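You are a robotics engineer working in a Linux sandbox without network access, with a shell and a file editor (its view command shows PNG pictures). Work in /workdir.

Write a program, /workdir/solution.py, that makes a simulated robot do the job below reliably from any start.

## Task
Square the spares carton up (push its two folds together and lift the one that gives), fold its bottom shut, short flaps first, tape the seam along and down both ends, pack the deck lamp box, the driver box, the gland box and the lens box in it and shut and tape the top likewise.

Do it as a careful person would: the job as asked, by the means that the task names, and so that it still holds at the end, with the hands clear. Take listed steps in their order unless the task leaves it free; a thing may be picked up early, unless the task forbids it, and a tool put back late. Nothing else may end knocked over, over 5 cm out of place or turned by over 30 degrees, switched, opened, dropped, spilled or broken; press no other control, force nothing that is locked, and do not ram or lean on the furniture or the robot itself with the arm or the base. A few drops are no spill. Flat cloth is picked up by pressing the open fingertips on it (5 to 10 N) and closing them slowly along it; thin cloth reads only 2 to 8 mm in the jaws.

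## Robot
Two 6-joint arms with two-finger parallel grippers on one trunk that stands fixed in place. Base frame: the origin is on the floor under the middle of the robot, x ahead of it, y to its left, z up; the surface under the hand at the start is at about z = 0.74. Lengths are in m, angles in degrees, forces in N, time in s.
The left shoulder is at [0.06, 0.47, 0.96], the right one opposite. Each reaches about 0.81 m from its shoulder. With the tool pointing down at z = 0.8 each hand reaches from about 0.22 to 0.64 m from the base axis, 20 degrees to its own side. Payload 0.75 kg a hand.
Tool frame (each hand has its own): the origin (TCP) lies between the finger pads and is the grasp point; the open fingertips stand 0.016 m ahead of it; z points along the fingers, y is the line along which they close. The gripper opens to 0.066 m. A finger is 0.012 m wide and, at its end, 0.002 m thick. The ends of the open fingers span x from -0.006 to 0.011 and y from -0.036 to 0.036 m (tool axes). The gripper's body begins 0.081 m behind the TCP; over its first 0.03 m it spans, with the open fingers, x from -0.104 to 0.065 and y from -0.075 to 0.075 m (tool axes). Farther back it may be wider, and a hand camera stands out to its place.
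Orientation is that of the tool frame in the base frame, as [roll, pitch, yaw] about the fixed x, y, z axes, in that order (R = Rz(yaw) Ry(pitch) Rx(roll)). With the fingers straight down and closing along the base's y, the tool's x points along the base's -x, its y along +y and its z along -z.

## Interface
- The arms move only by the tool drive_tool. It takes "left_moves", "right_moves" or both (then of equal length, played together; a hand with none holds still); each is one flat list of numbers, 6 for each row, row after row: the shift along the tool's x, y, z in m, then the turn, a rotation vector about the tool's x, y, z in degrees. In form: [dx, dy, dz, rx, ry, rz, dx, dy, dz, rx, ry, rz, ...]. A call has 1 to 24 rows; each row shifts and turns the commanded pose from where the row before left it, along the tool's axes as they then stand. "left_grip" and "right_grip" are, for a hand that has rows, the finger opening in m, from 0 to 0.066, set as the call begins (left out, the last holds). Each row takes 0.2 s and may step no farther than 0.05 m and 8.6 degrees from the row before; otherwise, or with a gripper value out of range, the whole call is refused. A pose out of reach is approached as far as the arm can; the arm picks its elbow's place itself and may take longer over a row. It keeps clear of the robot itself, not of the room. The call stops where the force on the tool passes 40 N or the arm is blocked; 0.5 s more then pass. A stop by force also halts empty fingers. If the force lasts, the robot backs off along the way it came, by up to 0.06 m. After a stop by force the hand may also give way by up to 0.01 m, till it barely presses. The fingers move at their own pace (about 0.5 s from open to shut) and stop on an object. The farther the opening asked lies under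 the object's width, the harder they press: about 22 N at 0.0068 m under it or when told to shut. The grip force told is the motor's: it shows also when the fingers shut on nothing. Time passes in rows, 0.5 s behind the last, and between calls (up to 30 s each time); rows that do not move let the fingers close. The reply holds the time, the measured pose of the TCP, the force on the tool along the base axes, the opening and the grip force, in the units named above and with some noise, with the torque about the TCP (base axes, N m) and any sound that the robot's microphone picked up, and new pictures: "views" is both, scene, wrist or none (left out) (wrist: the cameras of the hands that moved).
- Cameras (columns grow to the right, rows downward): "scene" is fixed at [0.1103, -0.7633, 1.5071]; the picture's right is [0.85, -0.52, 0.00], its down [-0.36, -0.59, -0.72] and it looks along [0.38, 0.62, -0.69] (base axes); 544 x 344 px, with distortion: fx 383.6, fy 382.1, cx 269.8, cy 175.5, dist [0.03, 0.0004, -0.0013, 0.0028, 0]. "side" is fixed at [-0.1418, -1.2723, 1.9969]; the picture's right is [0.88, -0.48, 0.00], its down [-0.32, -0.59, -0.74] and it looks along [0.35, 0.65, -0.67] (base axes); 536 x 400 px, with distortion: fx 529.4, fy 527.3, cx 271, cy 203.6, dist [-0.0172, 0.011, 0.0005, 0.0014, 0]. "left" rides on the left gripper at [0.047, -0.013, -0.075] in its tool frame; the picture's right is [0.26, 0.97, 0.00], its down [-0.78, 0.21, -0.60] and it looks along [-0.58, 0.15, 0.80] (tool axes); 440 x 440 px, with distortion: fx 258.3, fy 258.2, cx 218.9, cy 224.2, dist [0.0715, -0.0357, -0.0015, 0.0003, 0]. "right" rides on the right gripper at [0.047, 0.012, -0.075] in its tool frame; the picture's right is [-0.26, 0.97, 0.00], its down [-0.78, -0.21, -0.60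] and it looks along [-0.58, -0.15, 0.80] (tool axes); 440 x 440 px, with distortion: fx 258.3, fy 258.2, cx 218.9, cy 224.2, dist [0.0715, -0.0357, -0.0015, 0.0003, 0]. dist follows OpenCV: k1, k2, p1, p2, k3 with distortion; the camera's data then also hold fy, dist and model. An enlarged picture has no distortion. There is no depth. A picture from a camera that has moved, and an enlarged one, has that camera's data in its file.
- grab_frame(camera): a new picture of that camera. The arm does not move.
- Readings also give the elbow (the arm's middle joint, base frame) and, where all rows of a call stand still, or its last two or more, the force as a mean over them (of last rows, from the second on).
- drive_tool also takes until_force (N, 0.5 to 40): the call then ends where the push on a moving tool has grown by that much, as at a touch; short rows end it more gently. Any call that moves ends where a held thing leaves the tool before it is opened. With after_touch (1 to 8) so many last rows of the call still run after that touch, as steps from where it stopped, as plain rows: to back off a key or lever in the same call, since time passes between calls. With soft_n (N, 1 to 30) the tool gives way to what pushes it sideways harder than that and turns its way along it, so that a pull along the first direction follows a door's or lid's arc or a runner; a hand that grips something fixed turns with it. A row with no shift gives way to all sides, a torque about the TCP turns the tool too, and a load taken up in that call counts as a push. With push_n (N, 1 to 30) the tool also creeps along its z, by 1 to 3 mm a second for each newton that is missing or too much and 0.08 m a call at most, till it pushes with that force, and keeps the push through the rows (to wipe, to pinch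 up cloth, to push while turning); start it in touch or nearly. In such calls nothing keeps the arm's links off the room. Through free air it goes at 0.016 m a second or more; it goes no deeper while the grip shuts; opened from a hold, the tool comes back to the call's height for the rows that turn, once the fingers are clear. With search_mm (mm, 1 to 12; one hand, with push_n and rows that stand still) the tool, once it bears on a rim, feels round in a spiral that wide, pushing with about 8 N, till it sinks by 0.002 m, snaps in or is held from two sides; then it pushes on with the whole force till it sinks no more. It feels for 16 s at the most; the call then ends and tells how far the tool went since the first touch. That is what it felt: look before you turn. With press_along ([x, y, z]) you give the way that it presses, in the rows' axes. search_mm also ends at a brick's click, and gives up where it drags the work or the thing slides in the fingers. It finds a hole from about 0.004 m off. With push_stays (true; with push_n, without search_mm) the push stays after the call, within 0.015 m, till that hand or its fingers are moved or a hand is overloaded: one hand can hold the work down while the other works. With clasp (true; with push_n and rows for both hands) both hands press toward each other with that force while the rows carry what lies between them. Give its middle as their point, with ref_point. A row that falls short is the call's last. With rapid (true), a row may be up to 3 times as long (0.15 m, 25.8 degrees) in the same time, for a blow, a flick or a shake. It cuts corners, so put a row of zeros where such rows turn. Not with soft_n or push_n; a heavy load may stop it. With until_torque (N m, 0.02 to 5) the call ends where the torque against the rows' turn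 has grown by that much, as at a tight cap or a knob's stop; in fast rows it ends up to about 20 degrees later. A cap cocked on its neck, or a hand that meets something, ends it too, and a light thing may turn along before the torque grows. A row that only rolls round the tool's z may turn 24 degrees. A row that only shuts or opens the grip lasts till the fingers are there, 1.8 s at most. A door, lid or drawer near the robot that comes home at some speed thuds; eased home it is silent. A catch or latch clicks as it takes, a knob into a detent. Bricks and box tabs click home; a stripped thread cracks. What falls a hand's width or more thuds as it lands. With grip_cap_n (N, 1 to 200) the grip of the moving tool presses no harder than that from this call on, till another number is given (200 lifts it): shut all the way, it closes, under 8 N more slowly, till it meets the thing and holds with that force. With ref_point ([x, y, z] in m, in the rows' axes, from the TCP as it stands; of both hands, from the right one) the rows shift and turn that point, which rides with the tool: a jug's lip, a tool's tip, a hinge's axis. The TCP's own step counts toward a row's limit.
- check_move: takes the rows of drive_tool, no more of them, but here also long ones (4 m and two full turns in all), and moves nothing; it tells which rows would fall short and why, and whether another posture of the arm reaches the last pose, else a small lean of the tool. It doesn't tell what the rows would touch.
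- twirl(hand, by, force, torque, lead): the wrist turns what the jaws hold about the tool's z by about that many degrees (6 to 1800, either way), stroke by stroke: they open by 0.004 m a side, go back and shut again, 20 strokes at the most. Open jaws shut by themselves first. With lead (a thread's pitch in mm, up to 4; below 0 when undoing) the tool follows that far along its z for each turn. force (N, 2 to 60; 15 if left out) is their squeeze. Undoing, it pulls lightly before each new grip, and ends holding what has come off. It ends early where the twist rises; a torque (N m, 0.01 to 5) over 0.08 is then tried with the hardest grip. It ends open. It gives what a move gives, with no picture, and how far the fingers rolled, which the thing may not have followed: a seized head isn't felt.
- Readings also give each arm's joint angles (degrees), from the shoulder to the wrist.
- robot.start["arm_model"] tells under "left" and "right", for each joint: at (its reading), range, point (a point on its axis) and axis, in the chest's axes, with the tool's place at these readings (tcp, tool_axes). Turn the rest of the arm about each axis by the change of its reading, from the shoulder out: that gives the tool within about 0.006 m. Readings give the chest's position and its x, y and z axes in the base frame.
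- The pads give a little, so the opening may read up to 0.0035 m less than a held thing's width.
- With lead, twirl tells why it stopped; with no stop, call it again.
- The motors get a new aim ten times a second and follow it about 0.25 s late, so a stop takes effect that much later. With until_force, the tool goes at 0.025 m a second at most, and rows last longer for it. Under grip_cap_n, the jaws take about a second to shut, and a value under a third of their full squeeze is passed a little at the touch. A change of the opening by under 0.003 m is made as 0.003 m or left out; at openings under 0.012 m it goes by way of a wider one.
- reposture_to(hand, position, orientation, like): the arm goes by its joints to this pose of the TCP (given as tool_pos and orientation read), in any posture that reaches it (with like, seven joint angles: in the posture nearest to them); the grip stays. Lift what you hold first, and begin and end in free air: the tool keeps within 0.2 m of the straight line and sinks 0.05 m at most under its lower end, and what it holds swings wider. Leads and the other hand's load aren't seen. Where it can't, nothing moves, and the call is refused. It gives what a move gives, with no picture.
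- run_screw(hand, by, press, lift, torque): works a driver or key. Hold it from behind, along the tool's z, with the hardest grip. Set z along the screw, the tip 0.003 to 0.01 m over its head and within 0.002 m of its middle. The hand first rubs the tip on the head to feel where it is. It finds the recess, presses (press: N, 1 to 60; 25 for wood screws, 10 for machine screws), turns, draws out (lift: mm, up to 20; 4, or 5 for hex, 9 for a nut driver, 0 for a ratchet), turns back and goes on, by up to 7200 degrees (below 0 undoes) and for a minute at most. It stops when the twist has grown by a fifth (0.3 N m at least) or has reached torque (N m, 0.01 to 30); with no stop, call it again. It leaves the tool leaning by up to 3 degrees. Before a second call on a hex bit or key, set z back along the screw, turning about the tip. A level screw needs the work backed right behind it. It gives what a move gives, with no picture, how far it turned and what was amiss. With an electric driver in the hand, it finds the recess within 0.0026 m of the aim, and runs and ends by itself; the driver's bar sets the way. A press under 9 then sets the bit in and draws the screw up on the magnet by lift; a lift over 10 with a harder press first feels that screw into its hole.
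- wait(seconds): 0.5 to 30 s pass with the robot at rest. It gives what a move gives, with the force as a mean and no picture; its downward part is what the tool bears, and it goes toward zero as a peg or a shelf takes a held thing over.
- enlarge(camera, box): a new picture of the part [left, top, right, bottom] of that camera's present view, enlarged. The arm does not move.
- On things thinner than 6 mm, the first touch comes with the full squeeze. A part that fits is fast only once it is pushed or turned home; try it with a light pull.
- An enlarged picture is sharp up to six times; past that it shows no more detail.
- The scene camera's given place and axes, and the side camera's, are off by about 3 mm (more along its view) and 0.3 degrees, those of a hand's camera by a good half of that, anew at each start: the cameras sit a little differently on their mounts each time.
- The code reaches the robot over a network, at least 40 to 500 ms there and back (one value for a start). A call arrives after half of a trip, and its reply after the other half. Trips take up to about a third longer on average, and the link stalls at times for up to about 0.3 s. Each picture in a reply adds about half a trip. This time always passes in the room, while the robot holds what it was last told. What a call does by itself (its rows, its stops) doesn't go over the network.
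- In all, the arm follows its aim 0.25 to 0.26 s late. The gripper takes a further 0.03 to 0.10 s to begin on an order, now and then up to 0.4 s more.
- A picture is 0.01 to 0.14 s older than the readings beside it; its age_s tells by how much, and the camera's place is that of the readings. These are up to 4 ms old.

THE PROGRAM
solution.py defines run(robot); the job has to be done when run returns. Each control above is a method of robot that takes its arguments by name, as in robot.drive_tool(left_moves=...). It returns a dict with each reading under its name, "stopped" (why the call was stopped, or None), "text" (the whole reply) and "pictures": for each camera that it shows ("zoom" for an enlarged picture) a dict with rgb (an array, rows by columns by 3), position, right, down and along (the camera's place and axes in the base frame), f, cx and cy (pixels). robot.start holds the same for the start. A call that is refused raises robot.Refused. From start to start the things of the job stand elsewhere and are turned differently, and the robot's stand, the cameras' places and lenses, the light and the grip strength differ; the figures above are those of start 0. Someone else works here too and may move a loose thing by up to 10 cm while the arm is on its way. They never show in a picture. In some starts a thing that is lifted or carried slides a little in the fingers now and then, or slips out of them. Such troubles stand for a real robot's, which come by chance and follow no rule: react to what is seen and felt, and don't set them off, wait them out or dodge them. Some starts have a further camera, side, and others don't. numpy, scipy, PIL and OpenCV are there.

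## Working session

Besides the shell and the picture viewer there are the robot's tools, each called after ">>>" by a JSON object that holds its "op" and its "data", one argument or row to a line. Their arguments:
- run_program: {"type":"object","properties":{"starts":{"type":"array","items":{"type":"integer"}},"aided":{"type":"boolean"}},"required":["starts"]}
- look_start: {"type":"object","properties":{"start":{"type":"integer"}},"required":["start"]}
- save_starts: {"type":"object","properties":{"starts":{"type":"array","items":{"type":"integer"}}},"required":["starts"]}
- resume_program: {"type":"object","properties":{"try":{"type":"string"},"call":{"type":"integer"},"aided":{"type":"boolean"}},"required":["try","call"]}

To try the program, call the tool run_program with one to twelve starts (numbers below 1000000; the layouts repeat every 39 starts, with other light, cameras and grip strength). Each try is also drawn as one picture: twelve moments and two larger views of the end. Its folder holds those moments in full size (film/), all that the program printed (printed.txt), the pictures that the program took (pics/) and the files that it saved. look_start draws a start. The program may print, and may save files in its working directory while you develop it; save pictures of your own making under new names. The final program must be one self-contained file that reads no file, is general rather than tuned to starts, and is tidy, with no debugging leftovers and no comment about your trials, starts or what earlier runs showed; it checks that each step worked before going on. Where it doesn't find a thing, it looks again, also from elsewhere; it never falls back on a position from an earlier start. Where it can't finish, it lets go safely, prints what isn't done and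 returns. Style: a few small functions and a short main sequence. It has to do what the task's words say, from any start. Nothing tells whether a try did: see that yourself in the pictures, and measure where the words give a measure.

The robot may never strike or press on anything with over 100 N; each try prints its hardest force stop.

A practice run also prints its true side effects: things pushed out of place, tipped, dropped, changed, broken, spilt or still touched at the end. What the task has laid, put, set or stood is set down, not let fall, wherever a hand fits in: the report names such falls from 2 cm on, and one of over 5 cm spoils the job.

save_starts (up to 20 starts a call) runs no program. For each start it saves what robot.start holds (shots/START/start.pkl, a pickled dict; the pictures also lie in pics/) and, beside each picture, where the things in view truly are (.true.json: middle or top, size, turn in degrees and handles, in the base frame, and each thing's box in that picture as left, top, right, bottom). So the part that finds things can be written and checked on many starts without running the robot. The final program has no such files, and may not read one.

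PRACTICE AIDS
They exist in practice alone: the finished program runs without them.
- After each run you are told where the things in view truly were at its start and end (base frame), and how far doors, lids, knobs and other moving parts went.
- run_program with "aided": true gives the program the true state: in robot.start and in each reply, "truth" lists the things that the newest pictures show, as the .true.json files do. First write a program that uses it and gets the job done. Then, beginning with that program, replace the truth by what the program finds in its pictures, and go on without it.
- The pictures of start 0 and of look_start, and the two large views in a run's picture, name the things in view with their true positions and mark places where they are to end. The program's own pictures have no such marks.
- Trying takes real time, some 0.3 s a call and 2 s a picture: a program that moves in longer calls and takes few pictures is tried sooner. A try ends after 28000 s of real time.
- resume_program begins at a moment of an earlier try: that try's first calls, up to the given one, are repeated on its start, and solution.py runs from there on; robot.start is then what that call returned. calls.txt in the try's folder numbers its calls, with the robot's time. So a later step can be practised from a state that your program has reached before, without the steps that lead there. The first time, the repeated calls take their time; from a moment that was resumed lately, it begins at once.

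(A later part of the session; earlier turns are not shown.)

```bash
cd /workdir/dev; cat things.py find.py
```

```text
# ------------------------------------------------------------------ things

LYING, BOTTOM_UP, ON_SIDE, UPRIGHT = range(4)
MIDDLE_HEIGHT = (0.077, 0.127, 0.077, 0.053)
BOXES = {"lens box": vec(0.088, 0.044, 0.026), "deck lamp box": vec(0.052, 0.052, 0.042),
         "gland box": vec(0.066, 0.05, 0.032), "driver box": vec(0.075, 0.046, 0.03)}
GUN_HEIGHT, ROLLER, GUN_GRASP = TABLE + 0.029, vec(0.1415, -0.05, 0), tips(vec(-0.042, -0.018, -0.023), aim(0, 95, 180))
END = {"left": 1, "right": -1}
PARKING_Y = 0.285


class Places:
    """Where the work is done: x, y and the carton's heading; farther out where the table's edge is."""

    def __init__(self, edge):
        out = max(edge - 0.18, 0) / 2
        self.squaring, self.bottom_up, self.on_side, self.upright, self.packing = out * X + (
            (0.33, -0.03, 90), (0.335, -0.05, 90), (0.355, -0.06, 95), (0.335, -0.04, 95), (0.335, 0.035, 100))
        self.taping = vec(0.315, -0.125, 112) + out * vec(1, 0.3, 160)
        self.parking = np.arange(max(edge + 0.045, 0.285), 0.605, 0.002)


class Carton:
    """Where the carton is, and how many quarter turns it has made about its long side."""

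    def __init__(self, stance, x, y, az, shear=0.0, *flaps):
        self.stance, self.place, self.az, self.shear, self.flaps = stance, vec(x, y, az), az, shear, flaps or (0, 0, 0, 0)
        self.along, self.across = heading(az), heading(az - 90)
        self.rim = MIDDLE_HEIGHT[stance] + 0.05

    def at(self, along, across, height):
        return vec(*self.place[:2], TABLE + height) + along * self.along + across * self.across

    def near(self, place, tolerance):
        return norm((self.place - place) / tolerance) < 1

    def folded(self, short, long):
        return Carton(self.stance, *self.place, 0, short, short, long, long)

    def model(self):
        axes = np.column_stack([self.along, self.across, Z * cos(self.shear) + self.along * sin(self.shear)])
        if self.stance in (LYING, ON_SIDE):
            width = 0.254 if self.stance == LYING else 0.179
            return block(self.at(0, width / 2 - 0.127, 0) + 0.0775 * axes[:, 2], axes, (0.229, width, 0.155))
        hinges = [(end * 0.113 * self.along, 0.074 * self.across) for end in (1, -1)]
        hinges += [(end * 0.077 * self.across, 0.112 * self.along) for end in (1, -1)]
        flaps = [panel(self.at(0, 0, self.rim) + out - half, 2 * half, FLAP * (Z * cos(angle) - unit(out) * sin(angle)))
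                 for (out, half), angle in zip(hinges, self.flaps)]
        return np.concatenate([block(self.at(0, 0, self.rim / 2 + 0.001), axes, (0.229, 0.155, self.rim + 0.002)), flaps])

    def toward(self, place, share):
        return Carton(self.stance, *(self.place + share * (vec(*place) - self.place)))


def gun_model(middle, axes):
    roll = drum(middle + axes @ vec(0.034, 0.0095, 0), axes, 0.053, 0.05)
    handle = block(middle + axes @ vec(-0.089, -0.018, 0), axes, (0.129, 0.022, 0.034))
    tape = panel(middle + axes @ vec(0.074, 0.044, -0.024), axes @ vec(0.072, -0.082, 0), axes @ vec(0, 0, 0.048))
    return np.concatenate([roll, handle, [tape]])


# ------------------------------------------------------------------- finding

RED, ORANGE, BLUE, GREEN = (1.15, 1.0, 0.18), (1.5, -0.45, 0.45), (-1.05, 0, 0.25), (-0.5, -1.05, 0.2)
TAPE = (1.5, -0.45, 0.35)
COLOURS = {"lens box": RED, "deck lamp box": BLUE, "gland box": ORANGE, "driver box": GREEN}


def patches(view, image, height, size, low, high):
    """Middles of the strongest patches of about that size on a level."""
    seen, places = plan([view], [image], height, 0.005, low, high)
    seen = ndimage.gaussian_filter(np.nan_to_num(seen), size / 0.015, mode="constant")
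    peaks = (seen == ndimage.maximum_filter(seen, 15)) & (seen > 0.015)
    return places[peaks][np.argsort(-seen[peaks])[:3], :2]


def surroundings(last, low, high):
    """Where to search: around the place where a thing was last seen, if there is one."""
    return (low, high) if last is None else (last[:2] - 0.15, last[:2] + 0.15)


def face_points(face, count):
    one, other = np.meshgrid(*[np.linspace(0.03, 0.97, count)] * 2)
    return face[0] + one.reshape(-1, 1) * (face[1] - face[0]) + other.reshape(-1, 1) * (face[3] - face[0])


def best_fit(views, images, model, guesses, spread, spans=SPANS, enough=0.88):
    """Values and quality of the best of the fits from several guesses."""
    best = (None, -1)
    for guess in guesses:
        best = max(best, fit([copy.copy(view) for view in views], images, model, guess, spread, spans), key=lambda f: f[1])
        if best[1] > enough:
            break
    return best


def glimpses(name, view, last=None):
    """Places on the table at which the box's colour shows."""
    return patches(view, view.colour(*COLOURS[name]), BOXES[name][2], 0.06, *surroundings(last, (0.15, -0.35), (0.76, 0.42)))


def spot_box(name, view, last=None):
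    """Place and turn of a box on the table, if the view shows it."""
    size, colours = BOXES[name], {other: view.colour(*colour) for other, colour in COLOURS.items()}
    others = ndimage.binary_opening(np.argmax([np.full_like(view.tint, 0.5), colours[name], *colours.values()], 0) > 1)

    def model(place):
        return block(vec(*place[:2], TABLE + size[2] / 2), spin(Z * place[2]), size)

    for near in glimpses(name, view, last):
        things, scale = view.thing(near), view.lens[0, 0] / norm(view.eye - vec(*near, TABLE)) / 1000
        image = np.where(ndimage.binary_dilation(others, iterations=2), 0, things)
        seen, places = plan([view], [image], size[2] * 0.7, 0.003, near - 0.07, near + 0.07)
        seen[np.linalg.norm(places[..., :2] - near, axis=2) > 0.066] = 0
        rough = find_patch(seen, places, size[:2] + 0.008, range(0, 180, 15))
        guesses = [rough + (0, 0, turn) for turn in (0, 90, 45)] + [vec(*near, rough[2])]
        place, quality = best_fit([view], [image], model, guesses if last is None else [*guesses, last],
                                  vec(0.02, 0.02, 30), [int(mm * scale) + 3 for mm in (16, 10, 6, 3, 2)])
        top = face_points(model(place)[-1], 16)
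        if quality > 0.6 and np.isfinite(view.sample(things, 1.1 * top - 0.1 * top.mean(0))).mean() > (0.93 if last is None else 0.7):
            shares = {other: np.nanmean(view.sample(colour, top)) for other, colour in colours.items()}
            if max(shares, key=shares.get) == name and np.mean(view.sample(view.tint, top) < 0.22) > 0.25:
                return place
    return None


def spot_gun(view, last=None):
    """Place and turn of the tape gun on the table, if the view shows it."""
    def model(place):
        return gun_model(vec(*place[:2], GUN_HEIGHT), spin(Z * place[2]))

    colours = np.maximum(view.colour(*RED), view.colour(*ORANGE))
    for near in patches(view, colours, 0.04, 0.1, *surroundings(last, (0.18, -0.9), (0.72, -0.3))):
        image, scale = view.thing(near, 0.3), view.lens[0, 0] / norm(view.eye - vec(*near, TABLE)) / 1000

        def handle(yaw):
            points = vec(*near, TABLE + 0.04) + np.linspace((-0.18, -0.027, 0), (-0.075, -0.027, 0), 12) @ spin(Z * yaw).T
            return np.nansum(view.sample(colours + 0.3 * image, points))

        yaw = max(range(-180, 180, 4), key=handle)
        guess = vec(*near, yaw) - spin(Z * yaw) @ vec(0.034, 0.0095, 0)
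        guesses = [guess + (0, 0, turn) for turn in (0, 8, -8)]
        place, quality = best_fit([view], [image], model, guesses if last is None else [last, *guesses],
                                  vec(0.02, 0.02, 15), [int(mm * scale) + 3 for mm in (25, 14, 8, 4, 2)], 0.7)
        if quality > (0.68 if last is None else 0.5):
            return place
    return None


def open_fingers(rig, *hands):
    if any(rig.width(hand) < OPEN - 0.005 for hand in hands):
        rig.grip(**{hand: OPEN for hand in hands})


def look_at(rig, target, distance, **directions):
    """Views of the target by the named hands, each along its azimuth and elevation."""
    rig.travel(**{hand: [nearest_viewing_pose(hand, target, *direction, distance)] for hand, direction in directions.items()})
    open_fingers(rig, *directions)
    return [rig.look(hand) for hand in directions]


def views_from_both_sides(rig, target):
    for az, el, distance in ((58, 50, 0.43), (42, 60, 0.46), (70, 45, 0.46)):
        try:
            views = look_at(rig, target, distance, left=(-az, el), right=(az, el))
        except Failed:
            rig.go_home(*HANDS)
        else:
            yield views


def find_table_edge(rig):
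    """How far ahead the table begins."""
    for y, az in ((0.15, -50), (0.25, -20), (0.1, -75)):
        view, = look_at(rig, vec(0.36, y, TABLE), 0.48, left=(az, 62))
        seen, places = plan([view], [view.tint], 0, 0.004, (0.11, 0.12), (0.4, 0.38))
        rise = np.convolve(np.median(np.nan_to_num(seen), 0), np.repeat((0.2, -0.2), 5), "valid")
        if rise.max() > 0.12:
            return places[0, rise.argmax() + 5, 0] - 0.002
    raise Failed("the table's edge wasn't found")


def find_boxes(rig, names, carton=None):
    """Places of the named boxes. Where a colour shows but no whole box, that spot is looked at from other sides."""
    sights = [(0.38, 0.15, -50), (0.42, 0.25, -80), (0.48, 0.05, -60), (0.44, 0.25, -15), (0.3, 0.05, -70),
              (0.42, -0.08, -75), (0.54, 0.2, -35)]
    boxes, sights, hints = {}, sights[1:] + sights[:1] if carton else sights, {}
    while sights and len(boxes) < len(names):
        x, y, az = next((spots for name, spots in hints.items() if spots and name not in boxes), sights).pop(0)
        view, = look_at(rig, vec(x, y, TABLE), 0.48, left=(az, 62))
        if carton:
            view.hide(carton.model())
        for name in set(names) - set(boxes):
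            if (place := spot_box(name, view)) is not None:
                boxes[name] = place
            elif name not in hints and len(spots := glimpses(name, view)):
                hints[name] = [(*spots[0], az) for az in (-85, -120, -45)]
    return boxes


def gun_views(rig):
    """Views of the table to the right of the carton."""
    for x, y, az in ((0.42, -0.6, -10), (0.44, -0.36, 25), (0.4, -0.7, -35), (0.3, -0.5, 0), (0.58, -0.5, 0)):
        yield look_at(rig, vec(x, y, TABLE), 0.44, right=(az, 64))[0]


def find_gun(rig):
    """Place and turn of the tape gun, if it lies on its side plate."""
    return next((place for place in map(spot_gun, gun_views(rig)) if place is not None), None)


def carved(views, colour, places):
    """Which places have the colour in all the views that show them, and in two at least."""
    values = np.array([view.sample(view.unless_robot(view.colour(*colour)), places) for view in views])
    return ~(values < 0.5).any(0) & ((values >= 0.5).sum(0) > 1)


def spot_handle(views, near):
    """The middle and the axes of the gun's handle, the first toward the roll, however the gun lies."""
    def axes(values):
        return spin(Z * values[3]) @ spin(-Y * values[4]) @ spin(X * values[5])

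    places = vec(*near, TABLE) + np.moveaxis(np.mgrid[-0.22:0.22:0.005, -0.22:0.22:0.005, -0.02:0.3:0.005], 0, -1)
    labels, roll = ndimage.label(carved(views, RED, places))[0], places[carved(views, ORANGE, places)]
    for label in np.flatnonzero(np.bincount(labels.ravel()) > 200)[1:]:
        points = places[labels == label]
        middle, (spreads, ways) = points.mean(0), np.linalg.eigh(np.cov(points.T))
        beside = roll[np.linalg.norm(roll - middle, axis=1) < 0.19] - middle
        if spreads[2] > 0.025 ** 2 and len(beside) > 30:
            way = ways[:, 2] * np.sign(np.median(beside @ ways[:, 2]))
            values, quality = best_fit(
                views, [view.unless_robot(view.colour(*RED)) for view in views],
                lambda values: block(values[:3], axes(values), (0.129, 0.022, 0.034)),
                [vec(*middle, azimuth(way), np.degrees(np.arcsin(way[2])), turn) for turn in (0, 90)],
                vec(0.01, 0.01, 0.01, 10, 15, 15), (14, 8, 5, 4))
            if quality > 0.6:
                return values[:3], axes(values)
    return None


def find_handle(rig):
    for view in gun_views(rig):
        for near in patches(view, view.colour(*RED), 0.04, 0.06, (0.15, -0.95), (0.8, 0)):
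            target = vec(*near, TABLE + 0.04)
            out = azimuth(target - SHOULDER["right"])
            with suppress(Failed):
                views = [look_at(rig, target, 0.46, right=(out + turn, el))[0] for turn, el in ((-50, 55), (0, 82), (50, 55))]
                if handle := spot_handle(views, near):
                    return handle
    raise Failed("the tape gun wasn't found")


def see_held_gun(rig, carton):
    """The right tool's pose on the gun that it holds, as the left camera shows it."""
    def grasp(values):
        return GUN_GRASP[0] + values[:3], aim(0, 95 + values[3], 180)

    def model(values):
        (point, axes), (at, turn) = rig.at("right"), grasp(values)
        return gun_model(point - axes @ turn.T @ at, axes @ turn.T)

    for turn, el in ((0, 35), (-12, 45), (8, 28)):
        view, = look_at(rig, rig.at("right")[0] - 0.04 * Z, 0.45, left=(carton.az + 180 + turn, el))
        image = view.unless_robot(np.maximum(view.colour(*RED), view.colour(*TAPE)))
        values, quality = best_fit([view], [image], model, [vec(-0.003, 0, 0, el) for el in (3, -8, 13, -20, -33)],
                                   vec(0.005, 0.001, 0.005, 15), (11, 8, 5, 4), 0.55)
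        if quality > 0.33 and abs(values[0]) < 0.018:
            return grasp(values)
    raise Failed("the tape gun wasn't seen in the hand")


def off_seam(view, carton, roller):
    """How far aside of the seam the view shows the tape on the roller, whose place is roughly known."""
    def band(image, points, half, margin, reach):
        steps = np.arange(-reach - half - margin, reach + half + margin + 1) / 1000
        profile = np.nanmean(view.sample(image, points[:, None] + steps[:, None] * carton.across), 0)
        scores = np.convolve(profile, np.pad(np.full(2 * half + 1, 1 / (2 * half + 1)), margin, constant_values=-0.5 / margin), "valid")
        return (scores.argmax() - reach) / 1000, scores.max()

    seam, dark = band(-np.log(view.rgb[..., 0]), np.linspace(*[carton.at(along, 0, carton.rim + 0.002) for along in (-0.06, 0)], 12), 1, 4, 14)
    brown = np.clip(view.tint / 0.3 - 0.8, 0, 1) * (np.abs(view.hue + 0.2) < 0.6)
    tape, clear = band(brown, roller + np.outer(np.linspace(0, 0.04, 20), Z), 24, 8, 36)
    view.scores = seam, dark, tape, clear
    if not clear > 0.25:
        raise Failed("the tape gun's roller wasn't seen")
    return (roller - carton.at(0, 0, 0)) @ carton.across + tape - seam * (dark > 0.25)


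def see_flat(rig, flat):
    for views in views_from_both_sides(rig, flat.at(-0.075, 0, 0.05)):
        place, quality = best_fit(views, [view.card() for view in views], flat_model,
                                  [flat.place - (0, 0, 90), spot_flat(views)], vec(0.03, 0.03, 10))
        if quality > 0.75:
            return Carton(LYING, *place + (0, 0, 90), -90)
    raise Failed("the flat carton wasn't found")


def see_carton(rig, *expected):
    """The carton as it is, given what it may be like."""
    for views in views_from_both_sides(rig, expected[0].at(0, 0, 0.1)):
        images, fits = [view.card() for view in views], []
        rough = find_patch(*plan(views, images, 0.08, 0.01), (0.25, 0.19), np.arange(-40, 41, 10) + expected[0].az)
        for guess in expected:
            values, quality = best_fit(
                views, images, lambda values: Carton(guess.stance, *values).model(),
                [vec(*place, guess.shear, *guess.flaps) for place in (guess.place, rough)],
                vec(0.03, 0.03, 10, 12 if guess.stance == LYING else 0.01, 6, 6, 12, 12), enough=0.8)
            fits.append((quality, Carton(guess.stance, *values)))
            if quality > 0.82:
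                break
        quality, carton = max(fits, key=lambda f: f[0])
        if quality > 0.65:
            return carton
    raise Failed("the carton wasn't found")


def boxes_inside(rig, carton):
    """The boxes whose colours show inside the open carton."""
    floor = face_points(panel(carton.at(-0.09, -0.06, 0.035), 0.18 * carton.along, 0.12 * carton.across), 40)
    found = set()
    for az, el in ((-60, 88), (-20, 82), (-80, 80)):
        view, = look_at(rig, carton.at(0, 0, 0.03), 0.44, left=(az, el))
        shares = {name: np.nanmean(view.sample(view.colour(*colour), floor)) for name, colour in COLOURS.items()}
        rig.shares = shares
        found |= {name for name, share in shares.items() if share > 0.012}
        if len(found) == len(BOXES):
            break
    return found


def is_taped(rig, carton):
    """Whether the long flaps are shut, and tape lies along the seam and down both ends."""
    def share(views, places):
        def looks(view, across):
            points = np.array([carton.at(along, across, carton.rim + height) for along, height in places])
            return np.array([view.sample(layer, points) for layer in (view.tint, np.log(view.rgb[..., 0]))])

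        change = [looks(view, 0) - (looks(view, 0.05) + looks(view, -0.05)) / 2 for view in views]
        return np.mean(np.any([(np.abs(tint) > 0.18) | (light > 0.13) for tint, light in change], 0))

    if min(carton.flaps[2:]) < 80:
        return False
    views = look_at(rig, carton.at(0, 0, carton.rim), 0.44, left=(carton.az - 180, 45), right=(carton.az - 10, 45))
    fit(views, [view.card() for view in views], lambda place: carton.toward(place, 1).model(), carton.place, vec(0.003, 0.003, 1))
    shares = [share(views, [(along, 0.002) for along in np.linspace(-0.1, 0.1, 21)])]
    shares += [share([view], [(END[view.hand] * 0.115, -depth) for depth in np.linspace(0.008, 0.034, 8)]) for view in views]
    carton.shares = shares
    return min(shares) > 0.8
```

```bash
cd /workdir/dev; cat steps.py
```

```text
# ------------------------------------------------------------------- steps

def for_both(path_of):
    return {hand: path_of(hand) for hand in HANDS}


def part(paths, start, end=None):
    return {hand: path[start:end] for hand, path in paths.items()}


def hover(grasp):
    return moved(grasp, 0.03 * Z - 0.08 * grasp[1][:, 2])


def close_in(rig, hand, place, spot, grasp_at, lift):
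    """Put the open fingers round a thing, after a look from just above; gives the grasp."""
    grasp = grasp_at(place)
    for _ in range(3):
        rig.travel(**{hand: [hover(grasp), up(grasp, 0.05), grasp, up(grasp, lift)]})
        open_fingers(rig, hand)
        aimed, place = grasp, spot(rig.look(hand), place)
        grasp = None if place is None else grasp_at(place)
        if grasp is None:
            break
        if steps_between(aimed, grasp, 0.02, 15) == 1:
            rig.move(**{hand: [up(grasp, 0.05), grasp]}, step=0.025)
            rig.settle(**{hand: grasp})
            return grasp
    raise Failed("a thing is no longer where it was seen")


def drag_flat(rig, flat, place):
    """Press on the flat carton and slide it to the place; to turn it too, both hands have to reach it."""
    def path(hand, along, across):
        count = int(max(norm((flat.place - place) / (0.04, 0.04, 7)), 1)) + 2
        return [tips(c.at(along, across, 0.01), aim(c.az - 90 + 62 * MIRROR[hand], 74))
                for c in (flat.toward(place, share) for share in np.linspace(0, 1, count))]

    options = [{hand: path(hand, along, across) for hand, along in points.items()} for points in (
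        {"left": 0.05, "right": -0.17}, {"right": -0.06}) for across in (0, 0.04, -0.04, 0.08)]
    paths = next((paths for paths in options if all(within_reach(hand, [up(path[0], 0.1), *path])
                                                    for hand, path in paths.items())), options[4])
    if "left" not in paths:
        rig.go_home("left")
    rig.travel(**{hand: [up(path[0], 0.1), *path] for hand, path in paths.items()})
    rig.move(**{hand: up(path[0], 0.03) for hand, path in paths.items()})
    rig.bear(**paths)
    rig.shift(**dict.fromkeys(paths, 0.1 * Z))


def fold_hook(flat, angle, ahead, down, lean=28):
    """Right fingertip at the flat carton's free fold, once that is lifted by the angle."""
    across = np.clip(0.318 - flat.at(-0.262, 0, 0)[0], -0.02, 0.035)
    point = flat.at(ahead - 0.112 - 0.15 * cos(angle), across, 0.15 * sin(angle) + 0.002 - down)
    axes = spin(-flat.along * lean) @ aim(flat.az, 88, -45)
    return tips(point + 0.033 * axes[:, 1] * np.sign(axes[:, 1] @ flat.along) + 0.006 * axes[:, 0], axes)


def square_up(rig, flat):
    """The left hand backs one fold; the right pushes the other toward it, lifts it and bends it past square."""
    def backing(el, back=0.0, height=0.0):
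        return tips(flat.at(0.111 + back, 0, height), aim(flat.az + 180, el))

    opened = 90 + flat.shear
    low = {"left": backing(72, 0.024), "right": fold_hook(flat, opened, -0.021, 0.002)}
    rig.travel(left=[up(low["left"], 0.1), low["left"]],
               right=[up(low["right"], 0.1), low["right"], fold_hook(flat, 90, 0, 0, 12), fold_hook(flat, 135, 0, 0, 12)])
    rig.move(**for_both(lambda hand: up(low[hand], 0.03)))
    rig.bear(**for_both(lambda hand: [low[hand]]))
    left, right = (rig.at(hand)[0][2] - low[hand][0][2] + 0.001 for hand in HANDS)

    def hooks(*rows):
        return [up(fold_hook(flat, max(angle, opened), *row), right) for angle, *row in rows]

    rig.move(left=up(low["left"], left), right=up(low["right"], right))
    rig.move(left=backing(72, 0, left), step=0.01, right=hooks(
        (0, 0, 0.002), *[(angle, ahead, 0.002) for angle, ahead in (
            (0, 0.018), (7, 0.018), (15, 0.015), (20, 0.013), (30, 0.01), (40, 0.008), (50, 0.007))]))
    rig.move(left=[backing(el, 0, left + 0.001 * i) for i, el in enumerate((62, 54, 48, 45), 1)], step=0.01,
             right=hooks((60, 0.006, 0.002, 24), (70, 0.005, 0.005, 18), (80, 0.004, 0.01, 12), (88, 0.002, 0.016, 12)))
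    rig.move(left=[moved(rig.goal("left"), out * flat.along + rise * Z) for out, rise in ((0.03, 0.01), (0.13, 0.15))])
    rig.move(right=hooks(*[(angle, 0.002, 0.016, 12) for angle in (100, 110, 120, 130, 135)]), step=0.01, rest=15)
    rig.move(right=hooks(*[(angle, 0, 0.008, 12) for angle in (125, 115, 105, 95)],
                         (85, 0, -0.01, 12), (80, 0, -0.06, 12)), step=0.01)


# For each stance, across and upward: where the hands clasp, and how far the carton reaches from its middle.
CLASP_POINT = ((0, 0.09), (0, 0.128), (-0.02, 0.09), (0, 0.085))
EXTENT = (((-0.127, 0.127), (-0.077, 0.077)), ((-0.077, 0.077), (-0.127, 0.053)),
          ((-0.127, 0.053), (-0.077, 0.077)), ((-0.077, 0.077), (-0.053, 0.053)))


def tumble(rig, carton, place, turn=90):
    """Clasp the end walls, lift the carton, roll it forward by the turn and set it down at the place."""
    offset = vec(*CLASP_POINT[carton.stance]) - (0, MIDDLE_HEIGHT[carton.stance])
    corners = list(itertools.product(*EXTENT[carton.stance]))
    lift, slope, twist = (0.025, 12, 55) if turn else (0, 52, 0)

    def pose(hand, share, gap, lift=0.0, steeper=0):
        c, angle = carton.toward(place, share), turn * share
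        roll = np.array([[cos(angle), sin(angle)], [-sin(angle), cos(angle)]])
        across, height = roll @ offset - (0, min(roll[1] @ corner for corner in corners))
        axes = (aim(c.az + 180, slope) if hand == "left"
                else spin(c.along * (angle - twist)) @ aim(c.az if turn else min(c.az, 105), slope + steeper))
        return tips(c.at(END[hand] * gap / 2, across, height + lift), axes)

    paths = for_both(lambda hand: [
        pose(hand, 0, 0.4, 0.12, 13), pose(hand, 0, 0.29), pose(hand, 0, 0.24), pose(hand, 0, 0.211),
        *[pose(hand, share, 0.211, lift) for share in np.linspace(0, 1, 7)],
        pose(hand, 1, 0.211), pose(hand, 1, 0.29), pose(hand, 1, 0.4, 0.12, 13)])
    rig.travel(**paths)
    rig.move(**part(paths, 1, 3), grips={"left": 0, "right": OPEN})
    rig.move(**part(paths, 3, 4), step=0.007)
    rig.move(**part(paths, 4, 11), step=0.02, turn=5)
    rig.move(**part(paths, 11, 13), step=0.01)
    rig.move(**part(paths, 13))


def slide(rig, carton, place):
    """Pinch both upright short flaps and slide the carton to the place."""
    def pinch(hand, share):
        c = carton.toward(place, share)
        return tips(c.at(END[hand] * 0.121, 0, c.rim + 0.044), spin(-c.across * END[hand] * 12) @ aim(c.az - 90, 90))

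    paths = for_both(lambda hand: [up(pinch(hand, 0), 0.07), *[pinch(hand, share) for share in np.linspace(0, 1, 5)],
                                   up(pinch(hand, 1), 0.07)])
    rig.travel(**paths)
    rig.move(**part(paths, 1, 2), grips=for_both(lambda hand: OPEN), step=0.02)
    rig.grip(left=0, right=0)
    rig.move(**part(paths, 2, 6), step=0.015, turn=4)
    rig.grip(left=OPEN, right=OPEN)
    rig.move(**part(paths, 6))


def on_flap(hinge, inward, angle, radius, off):
    """A point off the outside of a flap that is folded inward by the angle."""
    return hinge + radius * (Z * cos(angle) + inward * sin(angle)) + off * (Z * sin(angle) - inward * cos(angle))


def fold_short_flaps(rig, carton):
    """Bend both short flaps well past flat, so that they stay down when they spring back."""
    def pose(hand, angle, el, radius=0.042, off=0.005):
        inward = -END[hand] * carton.along
        return tips(on_flap(carton.at(END[hand] * 0.112, 0, carton.rim - 0.004), inward, angle, radius, off),
                    aim(azimuth(inward), el, 55))

    paths = for_both(lambda hand: [up(pose(hand, 0, 50, 0.055, 0.035), 0.06), *[pose(hand, *row) for row in (
        (0, 50, 0.055, 0.03), (0, 50, 0.055), (25, 50, 0.052), (50, 55, 0.048), (75, 62, 0.045), (100, 68), (120, 72),
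        (136, 76), (149, 82), (110, 72), (85, 72), (80, 72, 0.042, 0.125))]])
    rig.travel(**paths)
    rig.move(**part(paths, 1, 2), grips=for_both(lambda hand: 0))
    rig.move(**part(paths, 2, 10), step=0.01, turn=4)
    rig.call("wait", seconds=5)
    rig.move(**part(paths, 10, 12), step=0.012, turn=4)
    rig.move(**part(paths, 12))


def fold_long_flaps(rig, carton):
    """Fold both long flaps flat; they spring back half way."""
    def pose(hand, angle, off=0.007):
        hinge = carton.at(0, END[hand] * 0.076, carton.rim)
        return tips(on_flap(hinge, -END[hand] * carton.across, angle, 0.047 if hand == "left" else 0.053, off),
                    aim(carton.az + 160, 45, 90) if hand == "left" else aim(carton.az - 20, 55, 90))

    def path(hand):
        first = max(carton.flaps[2 + HANDS.index(hand)] - 12, 0)
        return [up(pose(hand, first, 0.037), 0.07 * cos(first)), pose(hand, first, 0.028),
                *[pose(hand, angle) for angle in np.linspace(first, 94, 9)],
                pose(hand, 70), pose(hand, 45), up(pose(hand, 30, 0.027), 0.06)]

    paths = for_both(path)
    rig.travel(**paths)
    rig.move(**part(paths, 1, 2), grips=for_both(lambda hand: 0))
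    rig.push_along(**part(paths, 1, 11))
    rig.call("wait", seconds=8)
    rig.move(**part(paths, 11, 13), step=0.012)
    rig.move(**part(paths, 13))


# ---------------------------------------------------------------- tape gun

GUN_MIDDLE, GUN_MASS, GUN_SQUEEZE, GUN_SAG = vec(0.02, 0, 0), 0.43, 24, 0.012
WALL, LEG = 0.126, 0.046


class Roller:
    """The roller of the held tape gun. Its rows give its place along the seam, its height over the top,
    and how the handle leans ahead and aside."""

    def __init__(self, rig, carton, grasp):
        self.rig, self.carton, self.grasp, self.row = rig, carton, grasp, vec(-0.17, 0.035, -40, 0)

    def pose(self, row):
        c, (along, height, lean, aside) = self.carton, row
        axes = spin(c.along * aside) @ spin(-c.across * lean) @ np.column_stack([-Z, -c.along, -c.across])
        point = c.at(along, GUN_SAG * max(sin(lean), 0), c.rim + 0.002 + height)
        return point + axes @ (self.grasp[0] - ROLLER), axes @ self.grasp[1]

    def path(self, *rows):
        return [self.pose(row) for a, b in zip((self.row, *rows), rows)
                for row in np.linspace(a, b, int(abs(b[2] - a[2]) / 8) + 2)[1:]]

    def go(self, *rows, step=0.008):
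        """Follow the rows; tells whether tape was heard to come off the roll."""
        self.rig.heard = ""
        self.rig.move(right=self.path(*rows), step=step, turn=4.5)
        self.row = vec(*rows[-1])
        return "rip" in self.rig.heard

    def nudge(self, along=0.0, height=0.0):
        return self.go(self.row + (along, height, 0, 0))

    def point(self):
        (point, axes), (at, turn) = self.rig.at("right"), self.grasp
        return point + axes @ turn.T @ (ROLLER - at)

    def place(self):
        """Where the roller is by the readings: along the seam, and over the top."""
        way = self.point() - self.carton.at(0, 0, self.carton.rim + 0.002)
        return way @ self.carton.along, way[2]

    def centre(self):
        """Tilt the gun till the left camera shows the roller in line with the seam."""
        for _ in range(4):
            self.go(self.row)
            off, (at, turn) = off_seam(self.rig.look("left"), self.carton, self.point()), self.grasp
            if abs(off) < 0.005:
                return
            self.grasp = at, spin(-Y * np.degrees(off / (ROLLER - at)[0])) @ turn
        raise Failed("the roller couldn't be lined up with the seam")


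def on_gun(place):
    return vec(*place[:2], GUN_HEIGHT) + spin(Z * place[2]) @ GUN_GRASP[0], spin(Z * place[2]) @ GUN_GRASP[1]


def lifted(grasp):
    """High over the grasp, and no farther out than the arm reaches there."""
    out = (grasp[0] - SHOULDER["right"]) * (1, 1, 0)
    return moved(grasp, 0.3 * Z - unit(out) * max(norm(out) - 0.43, 0))


def take_gun(rig, place, homes):
    """Pick the gun up by its handle; it is to go back to where it was first taken from."""
    grasp = close_in(rig, "right", place, spot_gun, on_gun, 0.15)
    homes.append(grasp)
    rig.grip(right=0, squeeze=GUN_SQUEEZE)
    if not 0.019 < rig.width("right") < 0.027:
        raise Failed("the fingers missed the tape gun's handle")
    arm = rig.arms["right"]
    arm.load, arm.taken_from = (GUN_MASS, GUN_GRASP[1].T @ (GUN_MIDDLE - GUN_GRASP[0])), homes[0]
    rig.move(right=up(grasp, 0.15), step=0.015)
    rig.move(right=lifted(grasp), step=0.025)


def laying_way(nose, az, length, roll, on_edge):
    """Poses that put a hanging gun down, nose first: on a side if it stood on edge, else turned over."""
    rows = (((25, 25), (38, 38), (52, 52), (65, 65)) if on_edge
            else ((18, 50), (30, 50), (42, 50), (52, 50), (66, 35), (78, 15), (90, 0)))
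    way = [(nose + length * (Z * cos(angle) - heading(az) * sin(angle)) + 0.027 * sin(angle) * Z,
            spin(heading(az - 90) * lean) @ aim(az + 180, 90, roll)) for angle, lean in rows]
    return [up(way[0], 0.06), *way]


def fetching_way(middle, axes, home):
    """Poses that grasp a fallen gun by its handle's end, lift it till it hangs, and lay it down at home."""
    ahead, on_edge = azimuth(axes[:, 0]), abs(axes[2, 2]) < 0.7
    nose = vec(*home[0][:2], TABLE) + 0.195 * home[1] @ GUN_GRASP[1][0]
    for aside, el, back, turn, roll, twist in itertools.product(
            (0, 20, -20), (90, 108, 70, 55), (0.03, 0.005), (0, 30), (0, 180), (90, -90) if on_edge else [0]):
        point = middle - back * axes[:, 0] - 0.015 * Z
        grasp = tips(vec(*point[:2], max(point[2], TABLE + 0.003)), spin(heading(ahead) * aside) @ aim(ahead, el, roll))
        way = [up(grasp, 0.12), grasp, up(grasp, 0.1), (vec(*lifted(grasp)[0][:2], TABLE + 0.33), aim(ahead, 90, roll)),
               *laying_way(nose, azimuth(nose - home[0]) + turn, 0.242 + back, roll + twist, on_edge)]
        if within_reach("right", way):
            return way
    raise Failed("the fallen tape gun is out of reach")


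def fetch_gun(rig, home):
    way = fetching_way(*find_handle(rig), home)
    rig.travel(right=way)
    rig.move(right=way[1], step=0.02)
    rig.settle(right=way[1])
    rig.grip(right=0, squeeze=GUN_SQUEEZE)
    for poses, share in ((way[2:3], 0.5), (way[3:6], 1), (way[6:], 0.5)):
        if not 0.018 < rig.width("right") < 0.042:
            raise Failed("the tape gun's handle isn't in the fingers")
        rig.arms["right"].load = (share * GUN_MASS, vec(0, 0, 0))
        with suppress(Failed):
            rig.move(right=poses, step=0.015, turn=5)
    rig.release("right")
    rig.move(right=moved(way[-1], 0.05 * Z - 0.06 * way[-1][1][:, 2]), step=0.02)


def carrying(azimuth, pitch=10):
    """Joint angles that hold the right hand high, its jaws pointing upward by the pitch."""
    return vec(azimuth, -25, 125, 0, -10 - pitch, 0)


def right_the_gun(rig, carton):
    """Point the jaws upward till the drooping gun has sunk square to them, and bring it to the carton."""
    roller, pitch = Roller(rig, carton, GUN_GRASP), 58
    for _ in range(3):
        rig.swing("right", carrying(0, pitch))
        rig.call("wait", seconds=1.5)
        rig.reposture("right", *roller.path(roller.row, (-WALL, -LEG, -65, 6), (0, 0, 0, 0), (WALL, 0, 78, 15)))
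        roller.grasp = see_held_gun(rig, carton)
        droop = np.degrees(np.arcsin(roller.grasp[1][0, 2]))
        if droop < 4:
            return roller
        pitch = min(pitch + droop + 5, 88)
    raise Failed("the tape gun sits askew in the hand")


def return_gun(rig):
    """Lay the gun back, a little short of its place: it droops, and slides ahead as it settles."""
    pose = rig.arms["right"].taken_from
    pose = moved(pose, -0.008 * pose[1] @ GUN_GRASP[1][0])
    rig.swing("right", carrying(rig.arms["right"].q[0] - 10))
    rig.swing("right", carrying(0))
    rig.reposture("right", lifted(pose), up(pose, 0.16), pose)
    rig.move(right=up(pose, 0.16), step=0.03)
    with suppress(Failed):
        rig.move(right=up(pose, 0.002), step=0.01)
        rig.arms["right"].load = NO_LOAD
        rig.move(right=pose)
    rig.release("right")
    rig.move(right=up(pose, 0.15))


def hold_flaps(rig, carton):
    """Press both long flaps flat with the open left fingers, either side of the gap between them."""
    across = FLAP / 2 * (sin(carton.flaps[3]) - sin(carton.flaps[2]))
    path = [tips(carton.at(0.01, share * across, carton.rim + height), aim(carton.az + 180, 45))
            for share, height in ((1, 0.1), (1, 0.065), (1, 0.035), (0, -0.03))]
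    rig.travel(left=path)
    rig.move(left=path[1], grips={"left": OPEN})
    rig.settle(left=path[1])
    rig.move(left=path[2:], step=0.008)
    if not 0.026 < rig.at("left")[0][2] - path[-1][0][2] < 0.046:
        raise Failed("the flaps don't lie flat")


def hold_aside(rig, carton):
    """Move the left hand's hold off the seam, out of the roller's way."""
    def pose(along, across, height):
        return tips(carton.at(along, across, carton.rim + height), aim(carton.az + 118, 38))

    rig.move(left=[up(rig.goal("left"), 0.07), pose(0.07, 0.07, 0.04), pose(0.04, 0.058, 0.02)], grips={"left": 0})
    rig.move(left=pose(0.04, 0.058, -0.03), step=0.01)


def tape_first_end(roller):
    """Push the roller against the near end till the tape takes, roll it up the wall and onto the top."""
    lean = -62 if roller.carton.stance == UPRIGHT else -70
    roller.go((-WALL - 0.02, -LEG, lean, 6), step=0.02)
    stuck = any(roller.nudge(push) for push in (0.019, *[0.003] * 9))
    along, onto = roller.row[0] + 0.003, np.clip(roller.place()[0] + WALL, 0, 0.012) - 0.102
    if not (roller.go((along, -LEG, lean, 6), (along + 0.001, -0.025, -70, 6), (along + 0.002, 0, -70, 6),
                      (-0.112, 0.022, -65, 0), (-0.11, 0.022, 0, 0), (onto, 0.02, 0, 0)) or stuck):
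        raise Failed("the tape didn't take")


def tape_along(roller, to):
    """Bear down on the roller and run it along the seam; should it sink, it has dropped off the edge."""
    for _ in range(8):
        along, height = roller.row[0], roller.place()[1]
        missing = 0.013 - (height - roller.row[1])
        if height < -0.016:
            roller.go((along, 0.02, 0, 0), (along + 0.012, 0.02, 0, 0))
        elif missing > 0.002:
            roller.nudge(height=-min(missing, 0.013))
        else:
            roller.go((to, roller.row[1], 0, 0))
            return
    raise Failed("the roller didn't meet the top")


def tape_second_end(rig, roller):
    """Push the roller against the far end: the gun turns in the jaws, so that it runs down the wall. Then cut."""
    shut = rig.width("right")
    roller.go((0.1, 0.011, 10, 0), (0.108, 0.011, 65, 0), (0.13, 0.005, 78, 8), (0.136, -0.013, 78, 15), (0.106, -0.013, 78, 15))
    while roller.row[0] > 0.07 and rig.width("right") < shut + 0.0034:
        roller.nudge(-0.006)
    roller.grasp, roller.row = (roller.grasp[0], spin(Z * 15) @ roller.grasp[1]), vec(WALL + 0.01, -LEG, 60, 15)
    roller.go((0.16, -0.035, 55, 5), (0.2, -0.035, 35, -5), (0.25, -0.03, 15, -5), (0.19, 0.03, 5, 0), step=0.012)


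def lay_tape(rig, carton):
    roller = right_the_gun(rig, carton)
    hold_flaps(rig, carton)
    roller.centre()
    tape_first_end(roller)
    roller.centre()
    tape_along(roller, -0.05)
    hold_aside(rig, carton)
    tape_along(roller, 0.03)
    tape_along(roller, 0.098)
    tape_second_end(rig, roller)
    return_gun(rig)
    rig.shift(left=0.1 * Z + 0.06 * carton.along)
    return True


# ------------------------------------------------------------------- boxes

PACKING_EL, FLOOR, EASY_SPOT = 65, 0.008, vec(0.42, 0.15)
# In the carton: where each box comes down, where it is slid to, and its place across.
PACKING = {"lens box": (0.028, 0.028, 0.022), "deck lamp box": (-0.028, 0.026, 0.036),
           "gland box": (0.026, 0.026, -0.031), "driver box": (-0.031, -0.031, 0.026)}


def box_grasp(name, place, els=(90, 80, 70, 60, 50), ahead=0.0, height=0.012):
    """The best grasp across the box that the left arm reaches, if any."""
    options = []
    for el, turn in itertools.product(els, range(0, 360, 90 if name == "deck lamp box" else 180)):
        az = place[2] + turn
        grasp = tips(vec(*place[:2], TABLE + height) + ahead * heading(az), aim(az, el))
        if within_reach("left", [hover(grasp), up(grasp, 0.05), grasp]):
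            options.append((abs(wrap(az - azimuth(grasp[0] - SHOULDER["left"]))) / 20 - el, grasp))
    return min(options, key=lambda o: o[0])[1] if options else None


def packing_grasp(name, place):
    return box_grasp(name, place, [PACKING_EL], 0.036 - abs(PACKING[name][2]), BOXES[name][2] - 0.011)


def surely_reached(grasp_at, name, place):
    """Whether the box can be grasped, even if a closer look shows it a little elsewhere."""
    out = azimuth(place - SHOULDER["left"])
    return all(grasp_at(name, place + 0.018 * heading(out + turn)) is not None for turn in (0, 90, 180, 270))


def take_box(rig, name, place, grasp_at, lift):
    grasp = close_in(rig, "left", place, partial(spot_box, name), partial(grasp_at, name), lift)
    rig.grip(left=0)
    if not -0.005 < rig.width("left") - BOXES[name][1] < 0.004:
        raise Failed(f"the fingers missed the {name}")
    rig.arms["left"].taken_from = grasp
    rig.move(left=up(grasp, lift))
    return grasp


def set_box_down(rig, pose):
    rig.travel(left=[up(pose, 0.08), pose])
    rig.move(left=[up(pose, 0.015), up(pose, 0.001)], step=0.015)
    rig.release("left")
    rig.move(left=up(pose, 0.1))


def drag_box(rig, name, place):
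    """Press on a box that the left hand can't get round, and slide it toward a spot where it can."""
    way = vec(*(EASY_SPOT - place[:2]), 0)
    start = vec(*place[:2], TABLE + BOXES[name][2]) - 0.005 * unit(way)
    points = [start + share * way * min(1, 0.14 / norm(way)) for share in (0, 0.5, 1)]
    for el, hand, inward in itertools.product((70, 60, 50, 44, 38), HANDS, (False, True)):
        path = [tips(point, aim(190 if inward else azimuth(point - SHOULDER[hand]), el)) for point in points]
        path = [up(path[0], 0.08), up(path[0], 0.012), *[up(pose, -0.009) for pose in path], up(path[-1], 0.09)]
        if within_reach(hand, path):
            rig.travel(**{hand: path})
            rig.move(**{hand: path[1:5]}, step=0.012, grips={hand: 0.018})
            rig.move(**{hand: path[5]})
            return rig.go_home("right")
    raise Failed(f"the {name} is out of reach")


def park(rig, name, boxes, places):
    """Stand the box out of the carton's way, by the left arm; gives its new place."""
    if not surely_reached(box_grasp, name, boxes[name]):
        return drag_box(rig, name, boxes[name])
    grasp = take_box(rig, name, boxes[name], box_grasp, 0.08)
    x = max(places.parking, key=lambda x: min([0.08] + [norm((x, PARKING_Y) - place[:2])
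                                                        for other, place in boxes.items() if other != name]))
    el = np.degrees(np.arcsin(min(-grasp[1][2, 2], 1)))
    set_box_down(rig, tips(vec(x, PARKING_Y, TABLE + 0.012), aim(-90, el)))
    return vec(x, PARKING_Y, 90)


def pack(rig, name, place, carton):
    """Set the box down in the carton, clear of where the short flaps will be bent in."""
    first, last, across = PACKING[name]
    side, height = np.sign(across), max(FLOOR + BOXES[name][2] - 0.011, 0.028)

    def pose(along, lift):
        return tips(carton.at(along, side * 0.036, height + lift), aim(carton.az - 90 * side, PACKING_EL))

    way = [pose(first, 0.19), pose(first, 0.02), pose(first, 0.003), pose(last, 0.002)]
    take_box(rig, name, place, packing_grasp, 0.2)
    rig.travel(left=way)
    rig.move(left=way[1], step=0.025)
    rig.move(left=way[2:], step=0.01)
    rig.release("left", BOXES[name][1] + 0.008)
    rig.move(left=pose(last, 0.18), step=0.025)
    return True
```

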